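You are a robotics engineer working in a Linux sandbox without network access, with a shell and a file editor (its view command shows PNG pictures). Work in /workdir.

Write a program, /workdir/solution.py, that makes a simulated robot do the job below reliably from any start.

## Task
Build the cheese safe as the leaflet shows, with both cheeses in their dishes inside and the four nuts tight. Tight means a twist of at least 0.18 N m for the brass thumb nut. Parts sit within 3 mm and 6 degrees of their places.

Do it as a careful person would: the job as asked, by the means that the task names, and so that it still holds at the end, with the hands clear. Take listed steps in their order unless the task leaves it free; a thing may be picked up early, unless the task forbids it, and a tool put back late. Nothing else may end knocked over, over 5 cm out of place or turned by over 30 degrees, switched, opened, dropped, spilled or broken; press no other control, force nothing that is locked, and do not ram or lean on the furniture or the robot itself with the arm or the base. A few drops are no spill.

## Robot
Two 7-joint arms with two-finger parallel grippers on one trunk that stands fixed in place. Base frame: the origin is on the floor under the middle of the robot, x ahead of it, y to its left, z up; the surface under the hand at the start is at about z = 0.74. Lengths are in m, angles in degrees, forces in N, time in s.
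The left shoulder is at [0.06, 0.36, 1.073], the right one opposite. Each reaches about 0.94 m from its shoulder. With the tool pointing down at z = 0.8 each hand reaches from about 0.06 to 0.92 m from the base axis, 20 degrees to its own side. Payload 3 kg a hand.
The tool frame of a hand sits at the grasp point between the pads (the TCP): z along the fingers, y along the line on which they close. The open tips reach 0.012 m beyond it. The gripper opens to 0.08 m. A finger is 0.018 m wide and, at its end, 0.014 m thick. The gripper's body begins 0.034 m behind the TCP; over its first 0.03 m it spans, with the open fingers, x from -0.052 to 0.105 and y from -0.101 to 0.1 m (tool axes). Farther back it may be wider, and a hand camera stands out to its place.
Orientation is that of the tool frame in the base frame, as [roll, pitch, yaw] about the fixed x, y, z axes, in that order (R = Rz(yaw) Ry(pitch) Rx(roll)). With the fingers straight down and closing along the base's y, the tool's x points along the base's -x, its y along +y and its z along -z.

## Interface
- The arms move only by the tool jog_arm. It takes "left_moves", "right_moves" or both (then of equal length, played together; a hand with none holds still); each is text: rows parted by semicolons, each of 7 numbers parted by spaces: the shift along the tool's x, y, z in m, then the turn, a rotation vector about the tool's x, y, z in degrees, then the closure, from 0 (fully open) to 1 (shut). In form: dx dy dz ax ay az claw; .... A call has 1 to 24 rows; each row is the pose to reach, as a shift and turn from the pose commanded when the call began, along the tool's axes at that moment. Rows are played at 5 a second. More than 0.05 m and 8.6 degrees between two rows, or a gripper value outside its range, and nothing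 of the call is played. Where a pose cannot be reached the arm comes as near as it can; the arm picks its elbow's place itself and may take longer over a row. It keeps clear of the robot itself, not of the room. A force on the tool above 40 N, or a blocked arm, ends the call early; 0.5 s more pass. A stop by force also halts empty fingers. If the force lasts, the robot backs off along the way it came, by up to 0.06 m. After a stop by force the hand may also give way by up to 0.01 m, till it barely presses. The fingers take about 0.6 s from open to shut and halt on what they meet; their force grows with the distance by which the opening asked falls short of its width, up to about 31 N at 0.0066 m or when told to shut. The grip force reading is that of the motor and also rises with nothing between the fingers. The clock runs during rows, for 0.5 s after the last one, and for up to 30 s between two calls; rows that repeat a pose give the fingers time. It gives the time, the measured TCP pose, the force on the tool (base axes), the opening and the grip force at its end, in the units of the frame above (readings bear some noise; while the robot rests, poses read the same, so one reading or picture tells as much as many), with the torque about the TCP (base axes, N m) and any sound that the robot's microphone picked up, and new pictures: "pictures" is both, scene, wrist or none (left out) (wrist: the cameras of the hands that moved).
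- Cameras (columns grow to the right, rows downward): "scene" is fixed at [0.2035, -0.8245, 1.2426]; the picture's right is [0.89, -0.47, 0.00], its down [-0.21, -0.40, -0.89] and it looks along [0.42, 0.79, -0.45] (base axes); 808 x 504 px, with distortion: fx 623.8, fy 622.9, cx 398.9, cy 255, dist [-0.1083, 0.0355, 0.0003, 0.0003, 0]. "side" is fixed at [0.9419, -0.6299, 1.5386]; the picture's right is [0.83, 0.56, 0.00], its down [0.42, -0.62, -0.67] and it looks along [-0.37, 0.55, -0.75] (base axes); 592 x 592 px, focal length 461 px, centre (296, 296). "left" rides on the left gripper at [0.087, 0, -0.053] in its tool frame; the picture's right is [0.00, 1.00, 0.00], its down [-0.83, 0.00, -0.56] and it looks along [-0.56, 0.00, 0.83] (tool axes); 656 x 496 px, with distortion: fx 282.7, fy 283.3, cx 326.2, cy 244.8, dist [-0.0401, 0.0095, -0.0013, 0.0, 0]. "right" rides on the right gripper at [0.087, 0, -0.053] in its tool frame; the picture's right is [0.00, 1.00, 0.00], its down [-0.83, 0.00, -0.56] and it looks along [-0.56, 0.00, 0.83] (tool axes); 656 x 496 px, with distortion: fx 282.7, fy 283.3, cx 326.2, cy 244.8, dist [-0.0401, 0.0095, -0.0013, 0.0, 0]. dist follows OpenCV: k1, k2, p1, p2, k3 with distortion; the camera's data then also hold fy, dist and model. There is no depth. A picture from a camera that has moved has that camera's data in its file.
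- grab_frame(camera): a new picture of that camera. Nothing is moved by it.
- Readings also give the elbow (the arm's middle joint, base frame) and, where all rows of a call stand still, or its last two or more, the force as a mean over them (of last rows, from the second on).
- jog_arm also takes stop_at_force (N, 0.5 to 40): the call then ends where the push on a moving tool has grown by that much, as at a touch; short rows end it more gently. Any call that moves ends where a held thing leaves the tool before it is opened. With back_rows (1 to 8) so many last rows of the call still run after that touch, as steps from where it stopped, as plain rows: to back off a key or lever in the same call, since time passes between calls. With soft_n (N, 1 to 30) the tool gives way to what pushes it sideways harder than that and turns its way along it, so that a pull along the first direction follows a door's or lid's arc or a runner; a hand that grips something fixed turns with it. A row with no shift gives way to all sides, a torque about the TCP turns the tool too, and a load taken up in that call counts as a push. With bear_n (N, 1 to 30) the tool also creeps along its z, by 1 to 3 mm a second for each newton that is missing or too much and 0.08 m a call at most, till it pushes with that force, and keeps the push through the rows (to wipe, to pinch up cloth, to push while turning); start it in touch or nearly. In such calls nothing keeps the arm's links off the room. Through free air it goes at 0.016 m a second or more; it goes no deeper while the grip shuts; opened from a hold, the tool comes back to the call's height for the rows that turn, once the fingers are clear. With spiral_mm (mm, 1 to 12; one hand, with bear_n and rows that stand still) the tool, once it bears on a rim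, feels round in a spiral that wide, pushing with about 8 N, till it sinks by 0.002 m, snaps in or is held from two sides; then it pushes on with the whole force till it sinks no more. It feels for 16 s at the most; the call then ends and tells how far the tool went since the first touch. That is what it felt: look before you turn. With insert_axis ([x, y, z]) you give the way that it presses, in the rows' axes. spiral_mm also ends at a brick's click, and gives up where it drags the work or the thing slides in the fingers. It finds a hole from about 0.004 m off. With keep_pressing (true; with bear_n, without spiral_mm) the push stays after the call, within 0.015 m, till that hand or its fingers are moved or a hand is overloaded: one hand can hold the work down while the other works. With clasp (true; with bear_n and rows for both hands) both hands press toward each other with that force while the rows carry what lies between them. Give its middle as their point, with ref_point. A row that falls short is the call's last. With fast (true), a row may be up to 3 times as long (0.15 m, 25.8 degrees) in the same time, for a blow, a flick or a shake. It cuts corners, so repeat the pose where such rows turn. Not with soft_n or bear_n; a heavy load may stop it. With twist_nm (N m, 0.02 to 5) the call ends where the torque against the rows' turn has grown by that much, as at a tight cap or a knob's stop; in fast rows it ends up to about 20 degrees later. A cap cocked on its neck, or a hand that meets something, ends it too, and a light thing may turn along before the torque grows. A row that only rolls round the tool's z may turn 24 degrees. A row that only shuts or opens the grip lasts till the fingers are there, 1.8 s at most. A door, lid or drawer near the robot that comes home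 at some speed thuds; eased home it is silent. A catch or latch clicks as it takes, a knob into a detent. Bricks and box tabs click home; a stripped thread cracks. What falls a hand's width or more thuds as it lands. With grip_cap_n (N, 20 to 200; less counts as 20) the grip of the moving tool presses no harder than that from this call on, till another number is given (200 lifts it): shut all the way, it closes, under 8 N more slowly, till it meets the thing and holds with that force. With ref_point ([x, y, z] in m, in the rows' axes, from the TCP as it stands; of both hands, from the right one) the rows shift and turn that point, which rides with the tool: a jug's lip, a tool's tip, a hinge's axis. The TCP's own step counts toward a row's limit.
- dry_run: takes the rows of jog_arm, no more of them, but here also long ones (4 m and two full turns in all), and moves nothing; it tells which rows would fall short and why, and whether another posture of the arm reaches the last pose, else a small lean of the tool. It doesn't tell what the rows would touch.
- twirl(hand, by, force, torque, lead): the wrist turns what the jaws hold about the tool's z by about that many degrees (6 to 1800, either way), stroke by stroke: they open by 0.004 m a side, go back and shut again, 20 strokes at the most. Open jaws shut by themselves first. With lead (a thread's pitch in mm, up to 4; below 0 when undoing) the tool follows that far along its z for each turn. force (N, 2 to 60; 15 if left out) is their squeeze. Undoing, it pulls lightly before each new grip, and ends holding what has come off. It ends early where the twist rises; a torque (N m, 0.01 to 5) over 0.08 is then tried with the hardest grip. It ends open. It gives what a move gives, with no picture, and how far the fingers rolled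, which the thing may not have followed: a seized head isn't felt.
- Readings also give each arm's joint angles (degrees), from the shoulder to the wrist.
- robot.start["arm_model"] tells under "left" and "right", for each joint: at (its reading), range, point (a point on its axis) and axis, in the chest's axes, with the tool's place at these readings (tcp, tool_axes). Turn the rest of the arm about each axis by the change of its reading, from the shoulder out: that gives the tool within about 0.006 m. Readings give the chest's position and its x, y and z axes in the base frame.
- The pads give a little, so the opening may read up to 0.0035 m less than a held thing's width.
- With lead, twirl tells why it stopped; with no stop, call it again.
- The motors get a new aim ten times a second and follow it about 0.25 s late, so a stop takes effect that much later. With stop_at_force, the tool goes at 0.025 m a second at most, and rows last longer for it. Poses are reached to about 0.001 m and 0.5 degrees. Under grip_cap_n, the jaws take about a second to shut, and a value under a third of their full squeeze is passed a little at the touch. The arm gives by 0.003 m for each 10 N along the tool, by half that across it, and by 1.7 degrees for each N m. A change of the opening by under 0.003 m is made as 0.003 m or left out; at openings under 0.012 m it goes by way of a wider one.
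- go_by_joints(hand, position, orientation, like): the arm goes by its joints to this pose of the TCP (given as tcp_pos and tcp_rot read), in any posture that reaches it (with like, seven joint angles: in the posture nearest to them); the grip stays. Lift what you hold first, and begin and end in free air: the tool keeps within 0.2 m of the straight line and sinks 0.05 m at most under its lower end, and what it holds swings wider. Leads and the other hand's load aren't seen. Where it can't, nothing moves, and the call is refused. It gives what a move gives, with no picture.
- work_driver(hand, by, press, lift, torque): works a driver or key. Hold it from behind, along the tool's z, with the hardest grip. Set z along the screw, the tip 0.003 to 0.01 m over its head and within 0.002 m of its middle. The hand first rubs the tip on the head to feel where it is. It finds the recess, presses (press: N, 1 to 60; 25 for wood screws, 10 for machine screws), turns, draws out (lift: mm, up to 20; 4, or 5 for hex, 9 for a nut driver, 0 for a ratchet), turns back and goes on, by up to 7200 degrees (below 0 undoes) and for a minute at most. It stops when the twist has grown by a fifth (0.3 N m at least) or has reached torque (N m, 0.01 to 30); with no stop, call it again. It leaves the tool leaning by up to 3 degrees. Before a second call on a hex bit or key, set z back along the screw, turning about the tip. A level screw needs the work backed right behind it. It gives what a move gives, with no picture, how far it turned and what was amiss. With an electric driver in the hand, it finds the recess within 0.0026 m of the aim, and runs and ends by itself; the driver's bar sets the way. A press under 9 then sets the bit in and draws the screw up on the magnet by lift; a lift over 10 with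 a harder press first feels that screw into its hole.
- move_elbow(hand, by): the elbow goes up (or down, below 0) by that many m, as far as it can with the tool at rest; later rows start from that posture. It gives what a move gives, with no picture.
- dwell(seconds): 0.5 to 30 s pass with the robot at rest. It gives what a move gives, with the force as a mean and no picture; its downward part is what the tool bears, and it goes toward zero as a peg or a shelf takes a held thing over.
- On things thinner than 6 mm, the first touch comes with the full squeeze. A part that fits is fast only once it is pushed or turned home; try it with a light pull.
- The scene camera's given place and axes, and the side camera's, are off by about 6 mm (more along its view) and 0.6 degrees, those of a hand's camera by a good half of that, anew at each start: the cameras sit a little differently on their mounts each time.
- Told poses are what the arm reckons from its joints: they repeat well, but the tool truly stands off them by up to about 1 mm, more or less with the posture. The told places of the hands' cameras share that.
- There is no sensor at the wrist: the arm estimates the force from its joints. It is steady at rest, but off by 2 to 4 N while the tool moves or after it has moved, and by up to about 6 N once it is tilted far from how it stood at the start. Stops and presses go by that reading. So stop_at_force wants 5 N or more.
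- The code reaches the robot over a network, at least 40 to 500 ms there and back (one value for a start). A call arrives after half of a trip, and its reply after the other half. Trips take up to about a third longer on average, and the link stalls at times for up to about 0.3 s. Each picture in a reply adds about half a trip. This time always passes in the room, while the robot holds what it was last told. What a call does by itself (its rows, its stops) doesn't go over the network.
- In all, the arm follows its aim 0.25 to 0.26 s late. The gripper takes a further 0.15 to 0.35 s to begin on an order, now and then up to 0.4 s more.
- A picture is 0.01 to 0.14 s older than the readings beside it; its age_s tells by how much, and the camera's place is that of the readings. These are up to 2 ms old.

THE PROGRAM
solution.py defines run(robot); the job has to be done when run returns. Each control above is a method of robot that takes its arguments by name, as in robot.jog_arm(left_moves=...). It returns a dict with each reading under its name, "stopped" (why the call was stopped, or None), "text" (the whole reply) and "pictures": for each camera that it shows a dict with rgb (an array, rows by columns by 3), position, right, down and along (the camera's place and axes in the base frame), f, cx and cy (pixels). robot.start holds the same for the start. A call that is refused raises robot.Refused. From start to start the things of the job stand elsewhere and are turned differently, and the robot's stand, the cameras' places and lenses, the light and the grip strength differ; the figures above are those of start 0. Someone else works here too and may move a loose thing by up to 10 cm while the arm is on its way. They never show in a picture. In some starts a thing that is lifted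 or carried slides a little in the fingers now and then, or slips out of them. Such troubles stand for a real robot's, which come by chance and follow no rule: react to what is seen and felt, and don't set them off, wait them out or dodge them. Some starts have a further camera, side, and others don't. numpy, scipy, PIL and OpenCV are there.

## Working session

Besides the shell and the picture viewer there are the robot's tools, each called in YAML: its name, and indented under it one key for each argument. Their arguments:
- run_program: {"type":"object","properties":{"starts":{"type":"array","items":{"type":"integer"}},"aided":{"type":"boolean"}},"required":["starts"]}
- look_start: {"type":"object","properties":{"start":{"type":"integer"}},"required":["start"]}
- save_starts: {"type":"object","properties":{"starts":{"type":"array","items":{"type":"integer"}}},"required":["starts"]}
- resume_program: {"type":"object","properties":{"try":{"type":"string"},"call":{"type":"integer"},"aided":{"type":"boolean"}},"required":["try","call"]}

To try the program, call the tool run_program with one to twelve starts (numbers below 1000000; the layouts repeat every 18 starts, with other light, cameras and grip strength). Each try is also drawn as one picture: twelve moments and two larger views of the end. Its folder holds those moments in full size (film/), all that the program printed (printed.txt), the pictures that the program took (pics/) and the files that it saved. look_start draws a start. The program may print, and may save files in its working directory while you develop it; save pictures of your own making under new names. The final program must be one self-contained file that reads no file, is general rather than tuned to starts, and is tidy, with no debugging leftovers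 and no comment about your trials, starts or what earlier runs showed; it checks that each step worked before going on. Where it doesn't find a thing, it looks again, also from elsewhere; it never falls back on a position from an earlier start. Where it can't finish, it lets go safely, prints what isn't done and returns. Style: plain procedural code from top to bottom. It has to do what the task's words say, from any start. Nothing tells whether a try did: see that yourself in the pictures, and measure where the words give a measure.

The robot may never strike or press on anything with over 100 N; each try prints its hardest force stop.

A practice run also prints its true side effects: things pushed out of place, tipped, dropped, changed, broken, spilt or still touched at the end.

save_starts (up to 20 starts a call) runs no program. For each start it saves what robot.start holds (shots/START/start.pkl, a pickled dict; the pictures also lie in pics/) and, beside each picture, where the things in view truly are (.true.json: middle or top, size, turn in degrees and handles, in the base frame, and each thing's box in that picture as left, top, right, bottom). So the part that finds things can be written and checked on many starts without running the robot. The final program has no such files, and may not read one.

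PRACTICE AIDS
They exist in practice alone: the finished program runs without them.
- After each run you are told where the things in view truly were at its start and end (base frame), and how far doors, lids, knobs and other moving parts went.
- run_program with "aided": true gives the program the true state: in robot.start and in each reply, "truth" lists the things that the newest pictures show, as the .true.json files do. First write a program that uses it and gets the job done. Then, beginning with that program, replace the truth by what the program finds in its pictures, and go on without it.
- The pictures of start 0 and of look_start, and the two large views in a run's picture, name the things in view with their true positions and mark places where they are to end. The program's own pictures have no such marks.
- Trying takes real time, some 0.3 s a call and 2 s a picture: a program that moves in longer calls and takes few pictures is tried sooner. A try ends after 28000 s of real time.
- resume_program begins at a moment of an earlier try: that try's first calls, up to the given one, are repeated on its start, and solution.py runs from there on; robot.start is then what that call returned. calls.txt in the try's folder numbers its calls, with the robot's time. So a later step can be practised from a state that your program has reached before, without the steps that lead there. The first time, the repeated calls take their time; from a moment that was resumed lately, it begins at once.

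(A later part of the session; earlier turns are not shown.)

```bash
cd /workdir && sed -n 1,58p solution.py; sed -n 700,762p solution.py; sed -n 1098,1660p solution.py
```

```text
"""Builds the cheese safe: cheeses, corner posts, back board, gauze panels, roof and thumb nuts."""
import functools
import itertools

import cv2
import numpy as np
from scipy import ndimage
from scipy.spatial.transform import Rotation

HANDS = ("left", "right")
SIDE = {"left": 1, "right": -1}
OTHER = {"left": "right", "right": "left"}
UP = np.array([0.0, 0.0, 1.0])

# Sizes of the kit (m). Heights of the safe count from the table.
TABLE, NEAREST_END = 0.74, 0.47
PLATE_HALF, PLATE_EDGE, PLATE_TOP, SILL_TOP = 0.1, 0.0203, 0.022, 0.028
DISH_RADIUS, DISH_FLOOR, DISH_RIM = 0.033, 0.024, 0.03
ROD_OFFSET, ROD_RADIUS, ROD_TOP = 0.082, 0.003, 0.147
CORNERS = ROD_OFFSET * np.array([(1, 1, 0), (-1, 1, 0), (-1, -1, 0), (1, -1, 0)])
POST_HALF, POST_LENGTH, POST_PITCH = 0.012, 0.1, 0.058
PANEL_HALF, PANEL_THICK, PANEL_HEIGHT, PANEL_PITCH = 0.074, 0.006, 0.093, 0.048
FRAME_BAR, GAUZE_HALF = 0.014, 0.001
HOLDER_FLOOR = 0.012
ROOF_HALF, ROOF_THICK, ROOF_HOLE, ROOF_TOP = 0.103, 0.01, 0.0043, 0.132
HANDLE_HALF, HANDLE_THICK, HANDLE_HEIGHT = 0.035, 0.016, 0.026
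CHEESE_RADIUS, CHEESE_HEIGHT = 0.0272, 0.038
CHEESE_PROFILE = np.array([(0, 0), (0.0238, -0.0002), (0.0271, -0.005), (0.0271, -0.0338), (0.0246, -0.0378),
                           (0, -CHEESE_HEIGHT)])
LEAFLET_HALF, LEAFLET_HEIGHT, LEAFLET_LEAN = 0.21, 0.3, 30
NUT_RADIUS, NUT_COLLAR, NUT_HOLE, NUT_HEIGHT, NUT_KNURL = 0.0132, 0.008, 0.0033, 0.016, 0.011
NUT_THREAD, NUT_PITCH = 0.007, 0.001

# The arm.
UPPER_ARM, FOREARM, FOREARM_SKEW, WRIST_OFFSET, WRIST_TO_TCP = 0.3266, 0.3928, 0.2116, 0.088, 0.207
# With the wrist nearer to the shoulder than this, the elbow swings aside.
FOLDED = 0.235
OPEN, FINGER_TIP, FINGER_HALF = 0.08, 0.012, 0.009
TRAVEL_HEIGHT, HOVER = TABLE + 0.28, 0.05
# The push (N) that counts as a touch.
TOUCH = 8.0

# How the colour changes from outside an outline to inside it (red, green, blue).
GREEN = (-0.7, 0.7, 0.0)
NOT_GREEN = (0.7, -0.7, 0.0)
WHITE = (0.0, 0.0, 1.0)
GREY = (-0.7, 0.0, 0.7)
LIGHT = (0.58, 0.58, 0.58)
DARK = (-0.58, -0.58, -0.58)
ANY = (0.0, 0.0, 0.0)
# Pictures are balanced so that the table top has this colour.
WOOD = np.array([1.0, 0.74, 0.46])

# What the program knows: the robot, its last reply, the hands' state and the things found.
now = {}


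# ---------------------------------------------------------------- poses (4 x 4 matrices) and boxes
def nut_outline(eye):
    parts, slope = [drum(eye, NUT_RADIUS, -NUT_KNURL, 0, 40)], unit(eye)[2]
    if slope < 0.3:
        parts.append(drum(eye, NUT_COLLAR, -NUT_HEIGHT, -NUT_KNURL, 20))
    if abs(slope) > 0.3:
        parts.append(ring((0, 0, -0.0007 if slope > 0 else 0.0007 - NUT_HEIGHT), NUT_HOLE, DARK, 16))
    return np.vstack(parts)


OUTLINES = {"base": base_outline, "post": post_outline, "panel": panel_outline, "board": board_outline,
            "roof": roof_outline, "cheese": cheese_outline, "nut": nut_outline}
HEIGHTS = {"post": POST_LENGTH, "panel": PANEL_HEIGHT, "board": PANEL_HEIGHT, "roof": ROOF_THICK,
           "cheese": CHEESE_HEIGHT, "nut": NUT_HEIGHT}
HALVES = {"post": (POST_HALF, POST_HALF), "panel": (PANEL_HALF, PANEL_THICK / 2),
          "board": (PANEL_HALF, PANEL_THICK / 2), "roof": (ROOF_HALF, ROOF_HALF),
          "cheese": (CHEESE_RADIUS, CHEESE_RADIUS), "nut": (NUT_RADIUS, NUT_RADIUS)}


def middle_of(kind):
    return pose_of((0, 0, -HEIGHTS[kind] / 2))


def flip_of(kind):
    """Turns a part end over end about its middle."""
    return pose_of((0, 0, -HEIGHTS[kind])) @ turned(x=180)


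def size_of(kind):
    """How far a part reaches from its middle."""
    return np.linalg.norm((*HALVES[kind], HEIGHTS[kind] / 2))


def body(kind, pose):
    """The boxes that a part fills."""
    if kind == "base":
        rods = [box(pose @ pose_of(corner), (-ROD_RADIUS, -ROD_RADIUS, 0), (ROD_RADIUS, ROD_RADIUS, ROD_TOP))
                for corner in CORNERS]
        return [box(pose, (-PLATE_HALF, -PLATE_HALF, 0), (PLATE_HALF, PLATE_HALF, PLATE_TOP))] + rods
    if kind == "safe":
        return [box(pose, (-ROOF_HALF, -ROOF_HALF, 0), (ROOF_HALF, ROOF_HALF, ROD_TOP + 0.004))]
    if kind == "leaflet":
        sheet = pose @ turned(x=-LEAFLET_LEAN)
        return [box(sheet, (-LEAFLET_HALF, 0, 0), (LEAFLET_HALF, 0.02, LEAFLET_HEIGHT)),
                box(pose, (-LEAFLET_HALF, 0, 0), (LEAFLET_HALF, 0.21, 0.005)),
                box(pose, (-LEAFLET_HALF, 0.1, 0), (LEAFLET_HALF, 0.21, 0.15))]
    if kind == "stand":
        return [box(pose, (-0.117, -0.027, -HOLDER_FLOOR - POST_LENGTH), (0.117, 0.027, -POST_LENGTH))]
    if kind == "rack":
        return [box(pose, (-0.092, -0.097, -HOLDER_FLOOR - PANEL_HEIGHT), (0.092, 0.097, 0.018 - PANEL_HEIGHT))]
    x, y = HALVES[kind]
    boxes = [box(pose, (-x, -y, -HEIGHTS[kind]), (x, y, 0))]
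    if kind == "roof":
        boxes.append(box(pose, (-HANDLE_HALF, -HANDLE_THICK / 2, 0), (HANDLE_HALF, HANDLE_THICK / 2, HANDLE_HEIGHT)))
    return boxes


# ---------------------------------------------------------------- finding things on the table

TOPS = {"base": 0.0, "leaflet": 0.0, "stand": HOLDER_FLOOR + POST_LENGTH, "rack": HOLDER_FLOOR + PANEL_HEIGHT,
        "roof": ROOF_THICK, "cheese": CHEESE_HEIGHT, "nut": NUT_HEIGHT}
LEAST_LIKENESS = {"base": 0.5, "leaflet": 0.35, "stand": 0.4, "rack": 0.4, "roof": 0.6, "cheese": 0.35, "nut": 0.45}
WORKSPACE = ((0.2, -0.75), (1.1, 0.75))
CELL = 0.002


# ---------------------------------------------------------------- finding a part that lies anyhow

def wire(kind, count=6):
    """Points on a part's edges, from its middle: place, direction, and the normals of the two faces that meet there."""
    (x, y), half, edges = HALVES[kind], HEIGHTS[kind] / 2 * UP, []
    if kind in ROUND:
        corners, spacing = ring(np.zeros(3), x, ANY, 12)[:, :3], 0.7 * x
    else:
        corners, spacing = np.array([(x, y, 0), (-x, y, 0), (-x, -y, 0), (x, -y, 0)]), max(2 * x, HEIGHTS[kind]) / count
    outs = np.cross(unit(np.roll(corners, -1, 0) - corners), UP)
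    for start, end, out, before in zip(corners, np.roll(corners, -1, 0), outs, np.roll(outs, 1, 0)):
        edges += [(start + half, end + half, out, UP), (start - half, end - half, out, -UP),
                  (start - half, start + half, out, before)]
    return np.vstack([edge(*line, round(np.linalg.norm(line[1] - line[0]) / spacing)) for line in edges])


def kinship(kind, colours):
    """1 where the colour may be that of the part."""
    if kind in ("post", "panel", "roof"):
        return greenness(colours)
    blue = colours[..., 2] / (colours[..., 1] + 1)
    glint = (kind == "nut") & (colours[..., 1] > 210)
    return np.maximum(glint, np.clip(({"nut": 0.58, "cheese": 0.65, "board": 0.74}[kind] - blue) / 0.08, 0, 1))


def clues(view, kind, solids, blur):
    """Maps of the view: its edges, by their direction, the part's colour and the depth of what is known to be there."""
    eye, (rows, columns) = eye_of(view), view["rgb"].shape[:2]
    lens = np.vstack([np.c_[np.diag(view["focal"]), view["centre"]], UP])
    pixels = np.mgrid[0.5:columns:2, 0.5:rows:2].T
    rays = cv2.undistortPoints(pixels.reshape(-1, 1, 2), lens, np.array(view["dist"])).reshape(pixels.shape)
    ends = apply(eye, np.dstack([rays, np.ones(rays.shape[:2])]))
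    depth = first_hit(eye[:3, 3], ends, view["solids"] + solids, 0.002)
    colour = kinship(kind, view["rgb"])
    cosine, sine, power = edge_directions(view["rgb"])
    weight = ndimage.maximum_filter(colour, 5) * (power / ndimage.maximum_filter(power, 3)) ** 3
    maps = [ndimage.gaussian_filter(weight * values, blur) * 2 * blur for values in (cosine, sine)]
    maps += [ndimage.gaussian_filter(colour, blur / 2), depth.repeat(2, 0).repeat(2, 1)]
    return dict(view, rgb=np.dstack(maps).astype(np.float32))


def relief(solids):
    """The heights of the boxes over the workspace."""
    grid = grid_over(WORKSPACE)
    return TABLE + 100 * np.maximum(0, 1 - first_hit(np.array([0.6, 0, TABLE + 100]), grid, solids, -0.002))


def heights_over(ground, kind, poses):
    """How high the points of the part's wire are over the ground, with its middle at each of the poses."""
    points = apply_each(poses, wire(kind)[:, :3])
    return points[..., 2] - look_up(ground, points)


def footing(ground, kind, poses):
    """How well the part, with its middle at each of the poses, rests on the ground."""
    heights = heights_over(ground, kind, poses)
    return -(0.5 * np.clip(-heights / 0.02, 0, 1).mean(1) + np.clip(heights.min(1) - 0.01, 0, 0.05)
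             + 0.1 * (margin_at(poses[:, :3, 3]) == 0))


def evidence(maps, kind, poses):
    """How well the part, with its middle at each of the poses, agrees with the maps."""
    rim, total = wire(kind).astype(np.float32), np.zeros(len(poses))
    inner = rim[::3, :3] * (0.9 if kind == "panel" else 0.7)
    for view in maps:
        local = (inverse(eye_of(view)) @ poses).astype(np.float32)
        turn = local[:, :3, :3].transpose(0, 2, 1)
        places = np.vstack([rim[:, :3], inner]) @ turn + local[:, None, :3, 3]
        pixels, inside = project(view, np.eye(4), places)
        cosine, sine, colour, depth = sample(view, pixels).transpose(2, 0, 1)
        shown = inside & (places[..., 2] < depth)
        total += 0.15 * ((colour - 1) * shown)[:, len(rim):].mean(1)
        places, cosine, sine, shown = (values[:, :len(rim)] for values in (places, cosine, sine, shown))
        along, one, other = (rim[:, at:at + 3] @ turn for at in (3, 6, 9))
        u, v = (along[..., :2] * places[..., 2:] - places[..., :2] * along[..., 2:]).transpose(2, 0, 1)
        agreement = np.tanh(np.maximum(0, cosine * (u * u - v * v) - sine * 2 * u * v) / (u * u + v * v + 1e-9))
        contour = (one * places).sum(-1) * (other * places).sum(-1) < 0
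        total += ((agreement - 0.3) * (contour & shown)).mean(1)
    return total


def guesses(kind, last, ground, count, dice):
    """Poses in which a part may have come to rest: as it was or on any face, level or leaning, on whatever is there."""
    faces = Rotation.create_group("O").as_matrix()[dice.integers(24, size=count)]
    as_it_was = dice.random(count) < 0.4
    faces[as_it_was] = last[:3, :3]
    yaws = dice.normal(size=count) * np.where(as_it_was, 0.3, 9)
    leans = dice.normal(size=(count, 3)) * dice.choice([0, 0, 0.1, 0.4], (count, 1))
    poses = np.tile(np.eye(4), (count, 1, 1))
    poses[:, :3, :3] = (Rotation.from_rotvec(leans) * Rotation.from_euler("z", yaws)).as_matrix() @ faces
    poses[:, :2, 3] = last[:2, 3] + dice.normal(size=(count, 2)) * dice.choice([0.012, 0.05, 0.1, 0.18], (count, 1))
    rests = np.quantile(heights_over(ground, kind, poses), [0, 0.1], axis=1)[dice.integers(2, size=count), range(count)]
    poses[:, 2, 3] = dice.normal(size=count) * dice.choice([0, 0.015], count) - rests
    return poses


def best_distinct(poses, scores, count):
    """The best poses, no two of them at about the same place."""
    order = np.argsort(-scores)
    first = np.unique(np.round(poses[order, :3, 3] / 0.008), axis=0, return_index=True)[1]
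    return poses[order[np.sort(first)[:count]]]


def hunt(kind, views, last, solids):
    """Likely poses of a part that was lost near its last pose: many guesses, the best of them bettered by trial."""
    dice, size, ground = np.random.default_rng(len(views)), size_of(kind), relief(solids)
    batches = [guesses(kind, last @ middle_of(kind), ground, 5000, dice) for _ in range(40)]

    def rate(batch):
        return evidence(maps, kind, batch) + footing(ground, kind, batch)

    for blur, count in ((4, 2000), (2.2, 300), (1.2, 40)):
        maps = [clues(view, kind, solids, blur) for view in views]
        poses = best_distinct(np.vstack(batches), np.hstack([rate(batch) for batch in batches]), count)
        scores = rate(poses)
        for _ in range(80):
            steps = dice.normal(size=(len(poses), 6)) * (dice.random((len(poses), 6)) < 0.4) * 0.0012 * blur
            trials = poses.copy()
            trials[:, :3, :3] = poses[:, :3, :3] @ Rotation.from_rotvec(1.5 * steps[:, 3:] / size).as_matrix()
            trials[:, :3, 3] += (poses[:, :3, :3] @ steps[:, :3, None])[..., 0]
            tried = rate(trials)
            poses[tried > scores], scores = trials[tried > scores], np.maximum(tried, scores)
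        batches = [poses]
    return best_distinct(poses, scores, 12) @ inverse(middle_of(kind))


def patches(kind, views, solids):
    """Where a round part may have rolled to: the places on the free table at which its colour stands out most."""
    grid, radius = grid_over(WORKSPACE), np.hypot(*stencil(2 * HALVES[kind][0])) / HALVES[kind][0]
    colour = blend(views, grid, 0.65 * HEIGHTS[kind], functools.partial(kinship, kind), solids)
    scores = stand_out(colour, radius < 0.7, radius > 1.4) * (floor_distance(solids, grid) > 0) * (now["margin"] > 0)
    peaks = (scores == ndimage.maximum_filter(scores, 15)) & (scores > 0.2)
    return [pose_of(place + 1.15 * HEIGHTS[kind] * UP) for place in grid[peaks][np.argsort(-scores[peaks])[:4]]]


def top_up(kind, pose, last):
    """Of a part's two ends, takes for the top the one that lies higher, or further from where it fell."""
    return max((pose, pose @ flip_of(kind)), key=lambda end: end[2, 3] + 0.5 * gap(end, last))


def levelled(kind, pose):
    """A round part at the same place: standing, and on its side in all directions; a nut also upside down."""
    full = 360 if kind == "nut" else 180
    turns = [turned(y=slant) for slant in range(0, full, 180)]
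    turns += [turned(z=yaw) @ turned(y=90) for yaw in range(0, full, 45)]
    return [pose_of((pose @ middle_of(kind))[:3, 3]) @ turn @ inverse(middle_of(kind)) for turn in turns]


def jolted(kind, pose, dice):
    """The pose, shifted and turned a little by chance."""
    step = dice.normal(size=6) * 0.0015 * np.repeat([1, 1.5 / size_of(kind)], 3)
    return pose @ middle_of(kind) @ nudge(step) @ inverse(middle_of(kind))


def squared(kind, pose):
    """The pose, turned about the part's middle till it lies level."""
    up = pose[2, :3]
    shares = np.r_[[np.hypot(*up[:2])] * 2, abs(up[2])] if kind in ROUND else np.abs(up)
    axis = np.cross(unit(up * (shares == shares.max())), up)
    step = np.r_[0, 0, 0, unit(axis) * np.arcsin(np.linalg.norm(axis))]
    return pose @ middle_of(kind) @ nudge(step) @ inverse(middle_of(kind))


def closest(views, pose, solids):
    """The four views that show a place from nearest by, and how far they are from it."""
    eyes, point = [eye_of(view) for view in views], pose[None, :3, 3]
    ranges = np.array([distance(eye, pose) for eye in eyes])
    flaws = [0.3 * hidden(eye[:3, 3], point, view["solids"] + solids, 0)[0] - project(view, eye, point)[1][0]
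             for view, eye in zip(views, eyes)]
    order = np.argsort(ranges + flaws)[:4]
    return [views[index] for index in order], ranges[order].mean()


def best_fit(part, views, poses):
    """The best of the free fits that start from these poses, and its merit.

    What hardly shows or is seen from afar counts for less, and so does what lies far off and not on the table.
< truncated lines 301-415 >
....eye(4))[0], apply(pose, palm[:, :3])) > palm[:, 3] + 0.003).all():
            holds.append((pose, tilt, 1.0))
    ways = [{"pose": turned(z=yaw) @ pose, "yaw": yaw, "tilt": tilt, "key": (yaw % SYMMETRY[kind], index),
             "width": widths[yaw], "opening": min(OPEN, widths[yaw] + (0.016 if kind == "post" else 0.025)),
             "cost": cost + 1.0 * (widths[yaw] > 0.06), "shallow": False}
            for yaw in widths for index, (pose, tilt, cost) in enumerate(holds)]
    return ways + pinches() if kind == "panel" else ways


def tip_on(pose, normal):
    """The tool's pose, drawn back along the normal till its shut fingers just touch the plane through its TCP."""
    return shifted(pose, normal * (np.abs(normal @ pose[:3, :3]) @ (FINGER_HALF, 0, FINGER_TIP)))


def pinches():
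    """Ways to hold a gauze panel that lies flat: by a side bar of its frame, with one fingertip on the gauze."""
    ways = []
    for yaw, end, tilt in itertools.product((0, 180), (1, -1), (45, -45, 60, -60, 75, -75, 90, -90)):
        face = np.array([0, -np.sign(tilt), 0])
        pose = tool_pose((end * (PANEL_HALF - FRAME_BAR / 2), GAUZE_HALF * face[1], -0.03), 90, tilt)
        ways.append({"pose": turned(z=yaw) @ tip_on(pose, face), "yaw": yaw, "tilt": tilt, "key": ("bar", end, tilt),
                     "width": FRAME_BAR, "opening": FRAME_BAR + 0.008, "cost": 5.0, "shallow": True})
    return ways


def pose_costs(hand, poses, openings, solids, lift):
    """How awkward each pose is; infinite where the arm can't be there and lift from there, or would touch something."""
    other_arm = box(pose_of(rest_pose(OTHER[hand])[:3, 3]), (-0.4, -0.125, -0.15), (0.08, 0.125, 0.4))
    poses = np.reshape(poses, (-1, 4, 4))
    clear = clearances(hand, poses, openings, solids + [other_arm])
    _, forearm, spare = forearm_at(hand, poses)
    spare = np.minimum(spare, spare_reach(hand, shifted(poses, lift * UP)))
    tilt, axis = tilt_of(poses), poses[:, :3, 2]
    unfolded = np.linalg.norm((poses[:, :3, 3] - WRIST_TO_TCP * axis - now["shoulder"][hand])[:, :2], axis=1)
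    spare = np.minimum(spare, unfolded - WRIST_OFFSET - FOLDED + 0.005)
    turn = np.abs(wrist_turn(hand, poses)) + 0.3 * np.maximum(0, tilt - 20)
    across = np.maximum(0, -poses[:, 1, 3] * SIDE[hand])
    level = unit(np.cross(UP, forearm))
    bend = (dot(np.cross(forearm, axis), level) - 0.25 * np.abs(dot(axis, level)))[:, 0]
    costs = ((np.clip(1 - clear / 0.025, 0, 1) ** 2).sum(1) + (turn / 120) ** 4 + np.clip(1 - spare / 0.03, 0, 1) ** 2
             + 4 * across + 20 * np.maximum(0, dot(forearm, axis)[:, 0] - 0.92) + 0.5 * (tilt > 10) + tilt / 20)
    possible = (clear.min(1) > 0.002) & (spare > 0.005) & (turn < 150) & (across < 0.25) & (bend > 0.05)
    return np.where(possible, costs, np.inf)


def grips_at(hand, kind, ways, poses, solids):
    """Which of these grips the hand can use on a part at any of the poses: cost, the pose's index, grip."""
    tools = np.reshape(poses, (-1, 1, 4, 4)) @ np.reshape([grip["pose"] for grip in ways], (-1, 4, 4))
    places, picks = np.nonzero((tilt_of(tools) < 62) & (np.abs(tools[..., 2, 1]) < 0.75))
    costs = pose_costs(hand, tools[places, picks], [ways[pick]["opening"] for pick in picks], solids, LIFT[kind])
    return [(cost + ways[pick]["cost"], place, ways[pick])
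            for cost, place, pick in zip(costs, places, picks) if np.isfinite(cost)]


def cheapest(options):
    """The best of these for each distinct way to hold the part."""
    return {option[2]["key"]: option for option in sorted(options, key=lambda option: -option[0])}


def upright_grips(kind):
    return [grip for grip in grips(kind) if grip["tilt"] in TILTS]


def plan_for(part, targets, ways):
    """The best hand and one of these grips to carry the part to one of the targets, or None.

    A grip or a hand that has been tried again and again counts as worse, and in the end the grip is given up.
    """
    kind, solids, plans = part["kind"], obstacles(part), []
    leaning = [part["pose"] @ turned(x=lean) for lean in (LEANS if kind in FLAT else (0,))]
    for hand in HANDS:
        tried = [key for who, key in now["tried"] if who == hand]
        picks = cheapest((cost + (LEANS[index] / 3) ** 2, index, grip)
                         for cost, index, grip in grips_at(hand, kind, ways, leaning, solids)
                         if tried.count(grip["key"]) < 5)
        puts = cheapest(grips_at(hand, kind, [grip for grip in ways if grip["key"] in picks], targets, solids))
        for key, (put_cost, target, alike) in puts.items():
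            pick_cost, lean, grip = picks[key]
            cost = pick_cost + put_cost + 3 * max(0, tried.count(key) - 1) + max(0, len(tried) - 2)
            plans.append({"cost": cost, "hand": hand, "grip": grip, "held": inverse(grip["pose"]),
                          "pick": turned(x=LEANS[lean]) @ grip["pose"],
                          "target": targets[target] @ turned(z=alike["yaw"] - grip["yaw"])})
    return min(plans, key=lambda plan: plan["cost"], default=None)


def seats(kind):
    """Where the parts of a kind belong, in the base's frame."""
    quarters = [turned(z=90 * quarter) for quarter in range(4)]
    if kind == "cheese":
        return [pose_of((sign * DISH_RADIUS, 0, DISH_FLOOR + CHEESE_HEIGHT)) for sign in (1, -1)]
    if kind == "post":
        return [turn @ pose_of((-ROD_OFFSET, -ROD_OFFSET, PLATE_TOP + POST_LENGTH)) for turn in quarters]
    if kind == "roof":
        return [pose_of((0, 0, ROOF_TOP))]
    if kind == "nut":
        return [pose_of(corner + (ROOF_TOP + NUT_HEIGHT + NUT_THREAD) * UP) for corner in CORNERS]
    sides = quarters[::2] if kind == "board" else quarters
    return [turn @ pose_of((0, ROD_OFFSET, SILL_TOP + PANEL_HEIGHT)) for turn in sides]


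def free_seats(kind):
    taken = [part["pose"] for part in parts(done=True) if HALVES[part["kind"]] == HALVES[kind]]
    return [now["base"] @ seat for seat in seats(kind) if all(gap(now["base"] @ seat, pose) > 0.02 for pose in taken)]


# ---------------------------------------------------------------- choosing places on the table

def footprint(half):
    """Points that cover a square."""
    steps = np.linspace(-half, half, 2 * int(half / 0.02) + 3)
    return np.array([(x, y, 0) for x, y in itertools.product(steps, steps)])


def swept(shift):
    """The boxes that the base fills as it slides by this much."""
    shares = np.linspace(0, 1, int(np.linalg.norm(shift) / 0.02) + 2)
    return [body("safe", shifted(now["base"], share * shift))[0] for share in shares]


def in_the_way(shift):
    """The parts on the table that the base would brush as it slides by this much."""
    path, brushed = swept(shift), []
    for part in parts("cheese", False) + parts("roof", False) + parts("nut", False):
        points = apply(part["pose"], footprint(HALVES[part["kind"]][0]))
        if floor_distance(path, points).min() < min(0.008, floor_distance(path[:1], points).min() - 0.001):
            brushed.append(part)
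    return brushed


def ways_to_take(part):
    """The costs of taking the part once the racks are empty, with the middles and radii of the arm's balls."""
    kind, costs, middles = part["kind"], [], []
    for hand in HANDS:
        options = grips_at(hand, kind, upright_grips(kind), [part["pose"]], now["fixtures"])
        tools = np.reshape([part["pose"] @ grip["pose"] for _, _, grip in options], (-1, 4, 4))
        balls, radii = arm_balls(hand, tools, [grip["opening"] for _, _, grip in options])
        costs, middles = costs + [cost for cost, _, _ in options], middles + [balls]
    return np.array(costs), np.vstack(middles), radii


def trouble_beside(base, ways):
    """The least cost among these ways that the finished safe leaves open."""
    costs, middles, radii = ways
    clear = (box_distance(body("safe", base)[0], middles) - radii).min(1)
    return costs[clear > 0.008].min(initial=HOPELESS)


def among(part, group):
    return any(part is other for other in group)


def best_shift(stuck):
    """How to slide the base, clear of the stuck parts, so that both hands reach its rods and the parts around it."""
    plate = apply(now["base"], footprint(PLATE_HALF))
    least = min(0.015, floor_distance(now["fixtures"], plate).min() - 0.001)
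    late = [(part, ways_to_take(part)) for part in parts("roof") + parts("nut") + stuck]
    best_cost, best = np.inf, np.zeros(3)
    for shift in 0.02 * np.array(list(itertools.product(range(-15, 6), range(-15, 16), [0]))):
        base = shifted(now["base"], shift)
        rods = apply(base, CORNERS)
        spans = np.array([np.linalg.norm((rods - now["shoulder"][hand])[:, :2], axis=1) for hand in HANDS])
        room = min([0.14] + [box_distance(solid, rods + 0.2 * UP).min() for solid in now["fixtures"]])
        cost = (8 * np.linalg.norm(shift) + 1.5 * shift.any() + 100 * max(0.0, spans.max() - 0.765)
                + 100 * max(0.0, 0.36 - spans.min()) + 200 * (0.14 - room))
        path = plate + np.linspace(0, 1, 16)[:, None, None] * shift
        if cost > best_cost or shift.any() and (floor_distance(now["fixtures"], path).min() < least
                                                or margin_at(path[-1]).min() < 0.03):
            continue
        brushed = in_the_way(shift)
        cost += sum(10 if part["kind"] == "roof" else 2 for part in brushed)
        cost += sum(0.5 if among(part, brushed) else 0.5 * trouble_beside(base, ways) for part, ways in late)
        if cost < best_cost and not any(among(part, brushed) for part in stuck):
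            best_cost, best = cost, shift
    return best


def spots_for(part, keep_clear=()):
    """Places all over the table, how awkward each would be for the part, and how much room it would have to spare."""
    grid = grid_over(WORKSPACE)[::10, ::10].reshape(-1, 3)
    solids = obstacles(part) + body("safe", now["base"]) + list(keep_clear)
    tall = [(frame, half) for frame, half in solids if frame[2, 3] + np.abs(frame[2, :3]) @ half > TABLE + 0.05]
    spans = np.min([np.linalg.norm((grid - now["shoulder"][hand])[:, :2], axis=1) for hand in HANDS], 0)
    lacks = (np.abs(spans - 0.54) - 0.16, 0.13 - floor_distance(tall, grid), 0.1 - margin_at(grid))
    costs = np.linalg.norm((grid - part["pose"][:3, 3])[:, :2], axis=1) + 5 * np.maximum(0, lacks).sum(0)
    room = np.minimum(floor_distance(solids, grid) - 0.035 * (part["kind"] not in FLAT), margin_at(grid) - 0.02)
    return grid, costs, room - size_of(part["kind"])


def free_spots(part, keep_clear=()):
    """Some places on the table, near the part, from which it will be easy to take."""
    grid, costs, room = spots_for(part, keep_clear)
    costs[room < 0] = np.inf
    spots = []
    while len(spots) < 5 and np.isfinite(costs.min()):
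        spots.append(grid[np.argmin(costs)])
        costs[np.linalg.norm(grid - spots[-1], axis=1) < 0.06] = np.inf
    return spots


def laid(kind, spot, turn):
    """The pose of a part that is turned so and touches the table, with its middle over the spot."""
    x, y, z = np.abs(turn[2, :3] * (*HALVES[kind], HEIGHTS[kind] / 2))
    return pose_of(spot + (z + (np.hypot(x, y) if kind in ROUND else x + y)) * UP) @ turn @ inverse(middle_of(kind))


def raising_costs(part, poses):
    """How awkward it would be to stand the part up from each of these lying poses."""
    kind, solids, costs = part["kind"], obstacles(part), np.full(len(poses), np.inf)
    for hand in HANDS:
        puts = cheapest(grips_at(hand, kind, grips(kind), resting_poses(part, 0), solids))
        ways = [grip for grip in grips(kind) if grip["key"] in puts]
        for cost, index, grip in grips_at(hand, kind, ways, poses, solids):
            costs[index] = min(costs[index], cost + puts[grip["key"]][0])
    return costs


def resting_poses(part, slant, keep_clear=()):
    """Poses in which to leave the part on a free spot, its axis at the slant. A round part may tip the last bit."""
    kind = part["kind"]
    places = [(spot, turned(z=yaw_of(part["pose"]) + yaw) @ turned(y=slant))
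              for spot in free_spots(part, keep_clear) for yaw in range(0, 360, 30)]
    if slant == 90 and places:
        costs = raising_costs(part, [laid(kind, spot, turn) for spot, turn in places])
        places = [place for place, cost in zip(places, costs) if cost < costs.min() + 1.5]
    shorts = (0, 18) if kind in ROUND and lean_of(part["pose"]) > slant + 45 else (0,)
    rolls = range(0, 360, 90) if kind == "post" and slant == 90 else (0,)
    return [laid(kind, spot, turn @ turned(y=short) @ turned(z=roll))
            for (spot, turn), short, roll in itertools.product(places, shorts, rolls)]


def presses(part):
    """Poses of the tool with its shut fingers on top of the part, and how far each is from the part's middle."""
    kind, middle = part["kind"], part["pose"] @ middle_of(part["kind"])
    points = apply(middle, np.vstack([np.zeros(3), np.eye(3), -np.eye(3)]) * 0.6 * (*HALVES[kind], HEIGHTS[kind] / 2))
    tops = [point + (1 - first_hit(point + UP, point[None], body(kind, part["pose"]), 0)[0]) * UP for point in points]
    poses = [tip_on(tool_pose(top, yaw, tilt), UP) for top in tops for yaw in range(0, 360, 30) for tilt in TILTS]
    return np.array(poses), np.array([gap(pose, middle) for pose in poses])


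def plan_to_drag(part):
    """A hand, its pose on top of the part, and a straight slide that leaves the part with more room. Or None."""
    middle, solids, (poses, offsets) = part["pose"] @ middle_of(part["kind"]), obstacles(part), presses(part)
    rim = apply(middle, wire(part["kind"], 25)[:, :3])
    grid, costs, room = spots_for(part)
    shifts = (grid - middle[:3, 3]) * (1, 1, 0)
    lengths = np.linalg.norm(shifts, axis=1)
    order = np.argsort(costs + 5 * np.maximum(0, -room))
    for shift in shifts[order[(lengths[order] > 0.025) & (lengths[order] < 0.16)]]:
        path = rim + np.linspace(0, 1, 30)[:, None, None] * shift
        clear = np.array([box_distance(solid, path).min(1) for solid in solids])
        if (clear < np.minimum(0.002, clear[:, :1] - 0.002)).any() or margin_at(middle[:3, 3] + shift) < 0.05:
            continue
        costs = np.array([sum(pose_costs(hand, shifted(poses, share * shift), 0.0, solids, 0.05)
                              for share in np.linspace(0, 1, 4)) + 300 * offsets for hand in HANDS])
        if np.isfinite(costs.min()):
            hand, index = np.unravel_index(np.argmin(costs), costs.shape)
            return HANDS[hand], poses[index], shift
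    return None


# ---------------------------------------------------------------- keeping track of the safe

def safe_outline(eye):
    """The base and the posts on it."""
    posts = [moved(post_outline, inverse(now["base"]) @ part["pose"])(eye) for part in parts("post", True)]
    return np.vstack([base_outline(eye)] + posts)


def move_safe(motion):
    for part in parts(done=True):
```

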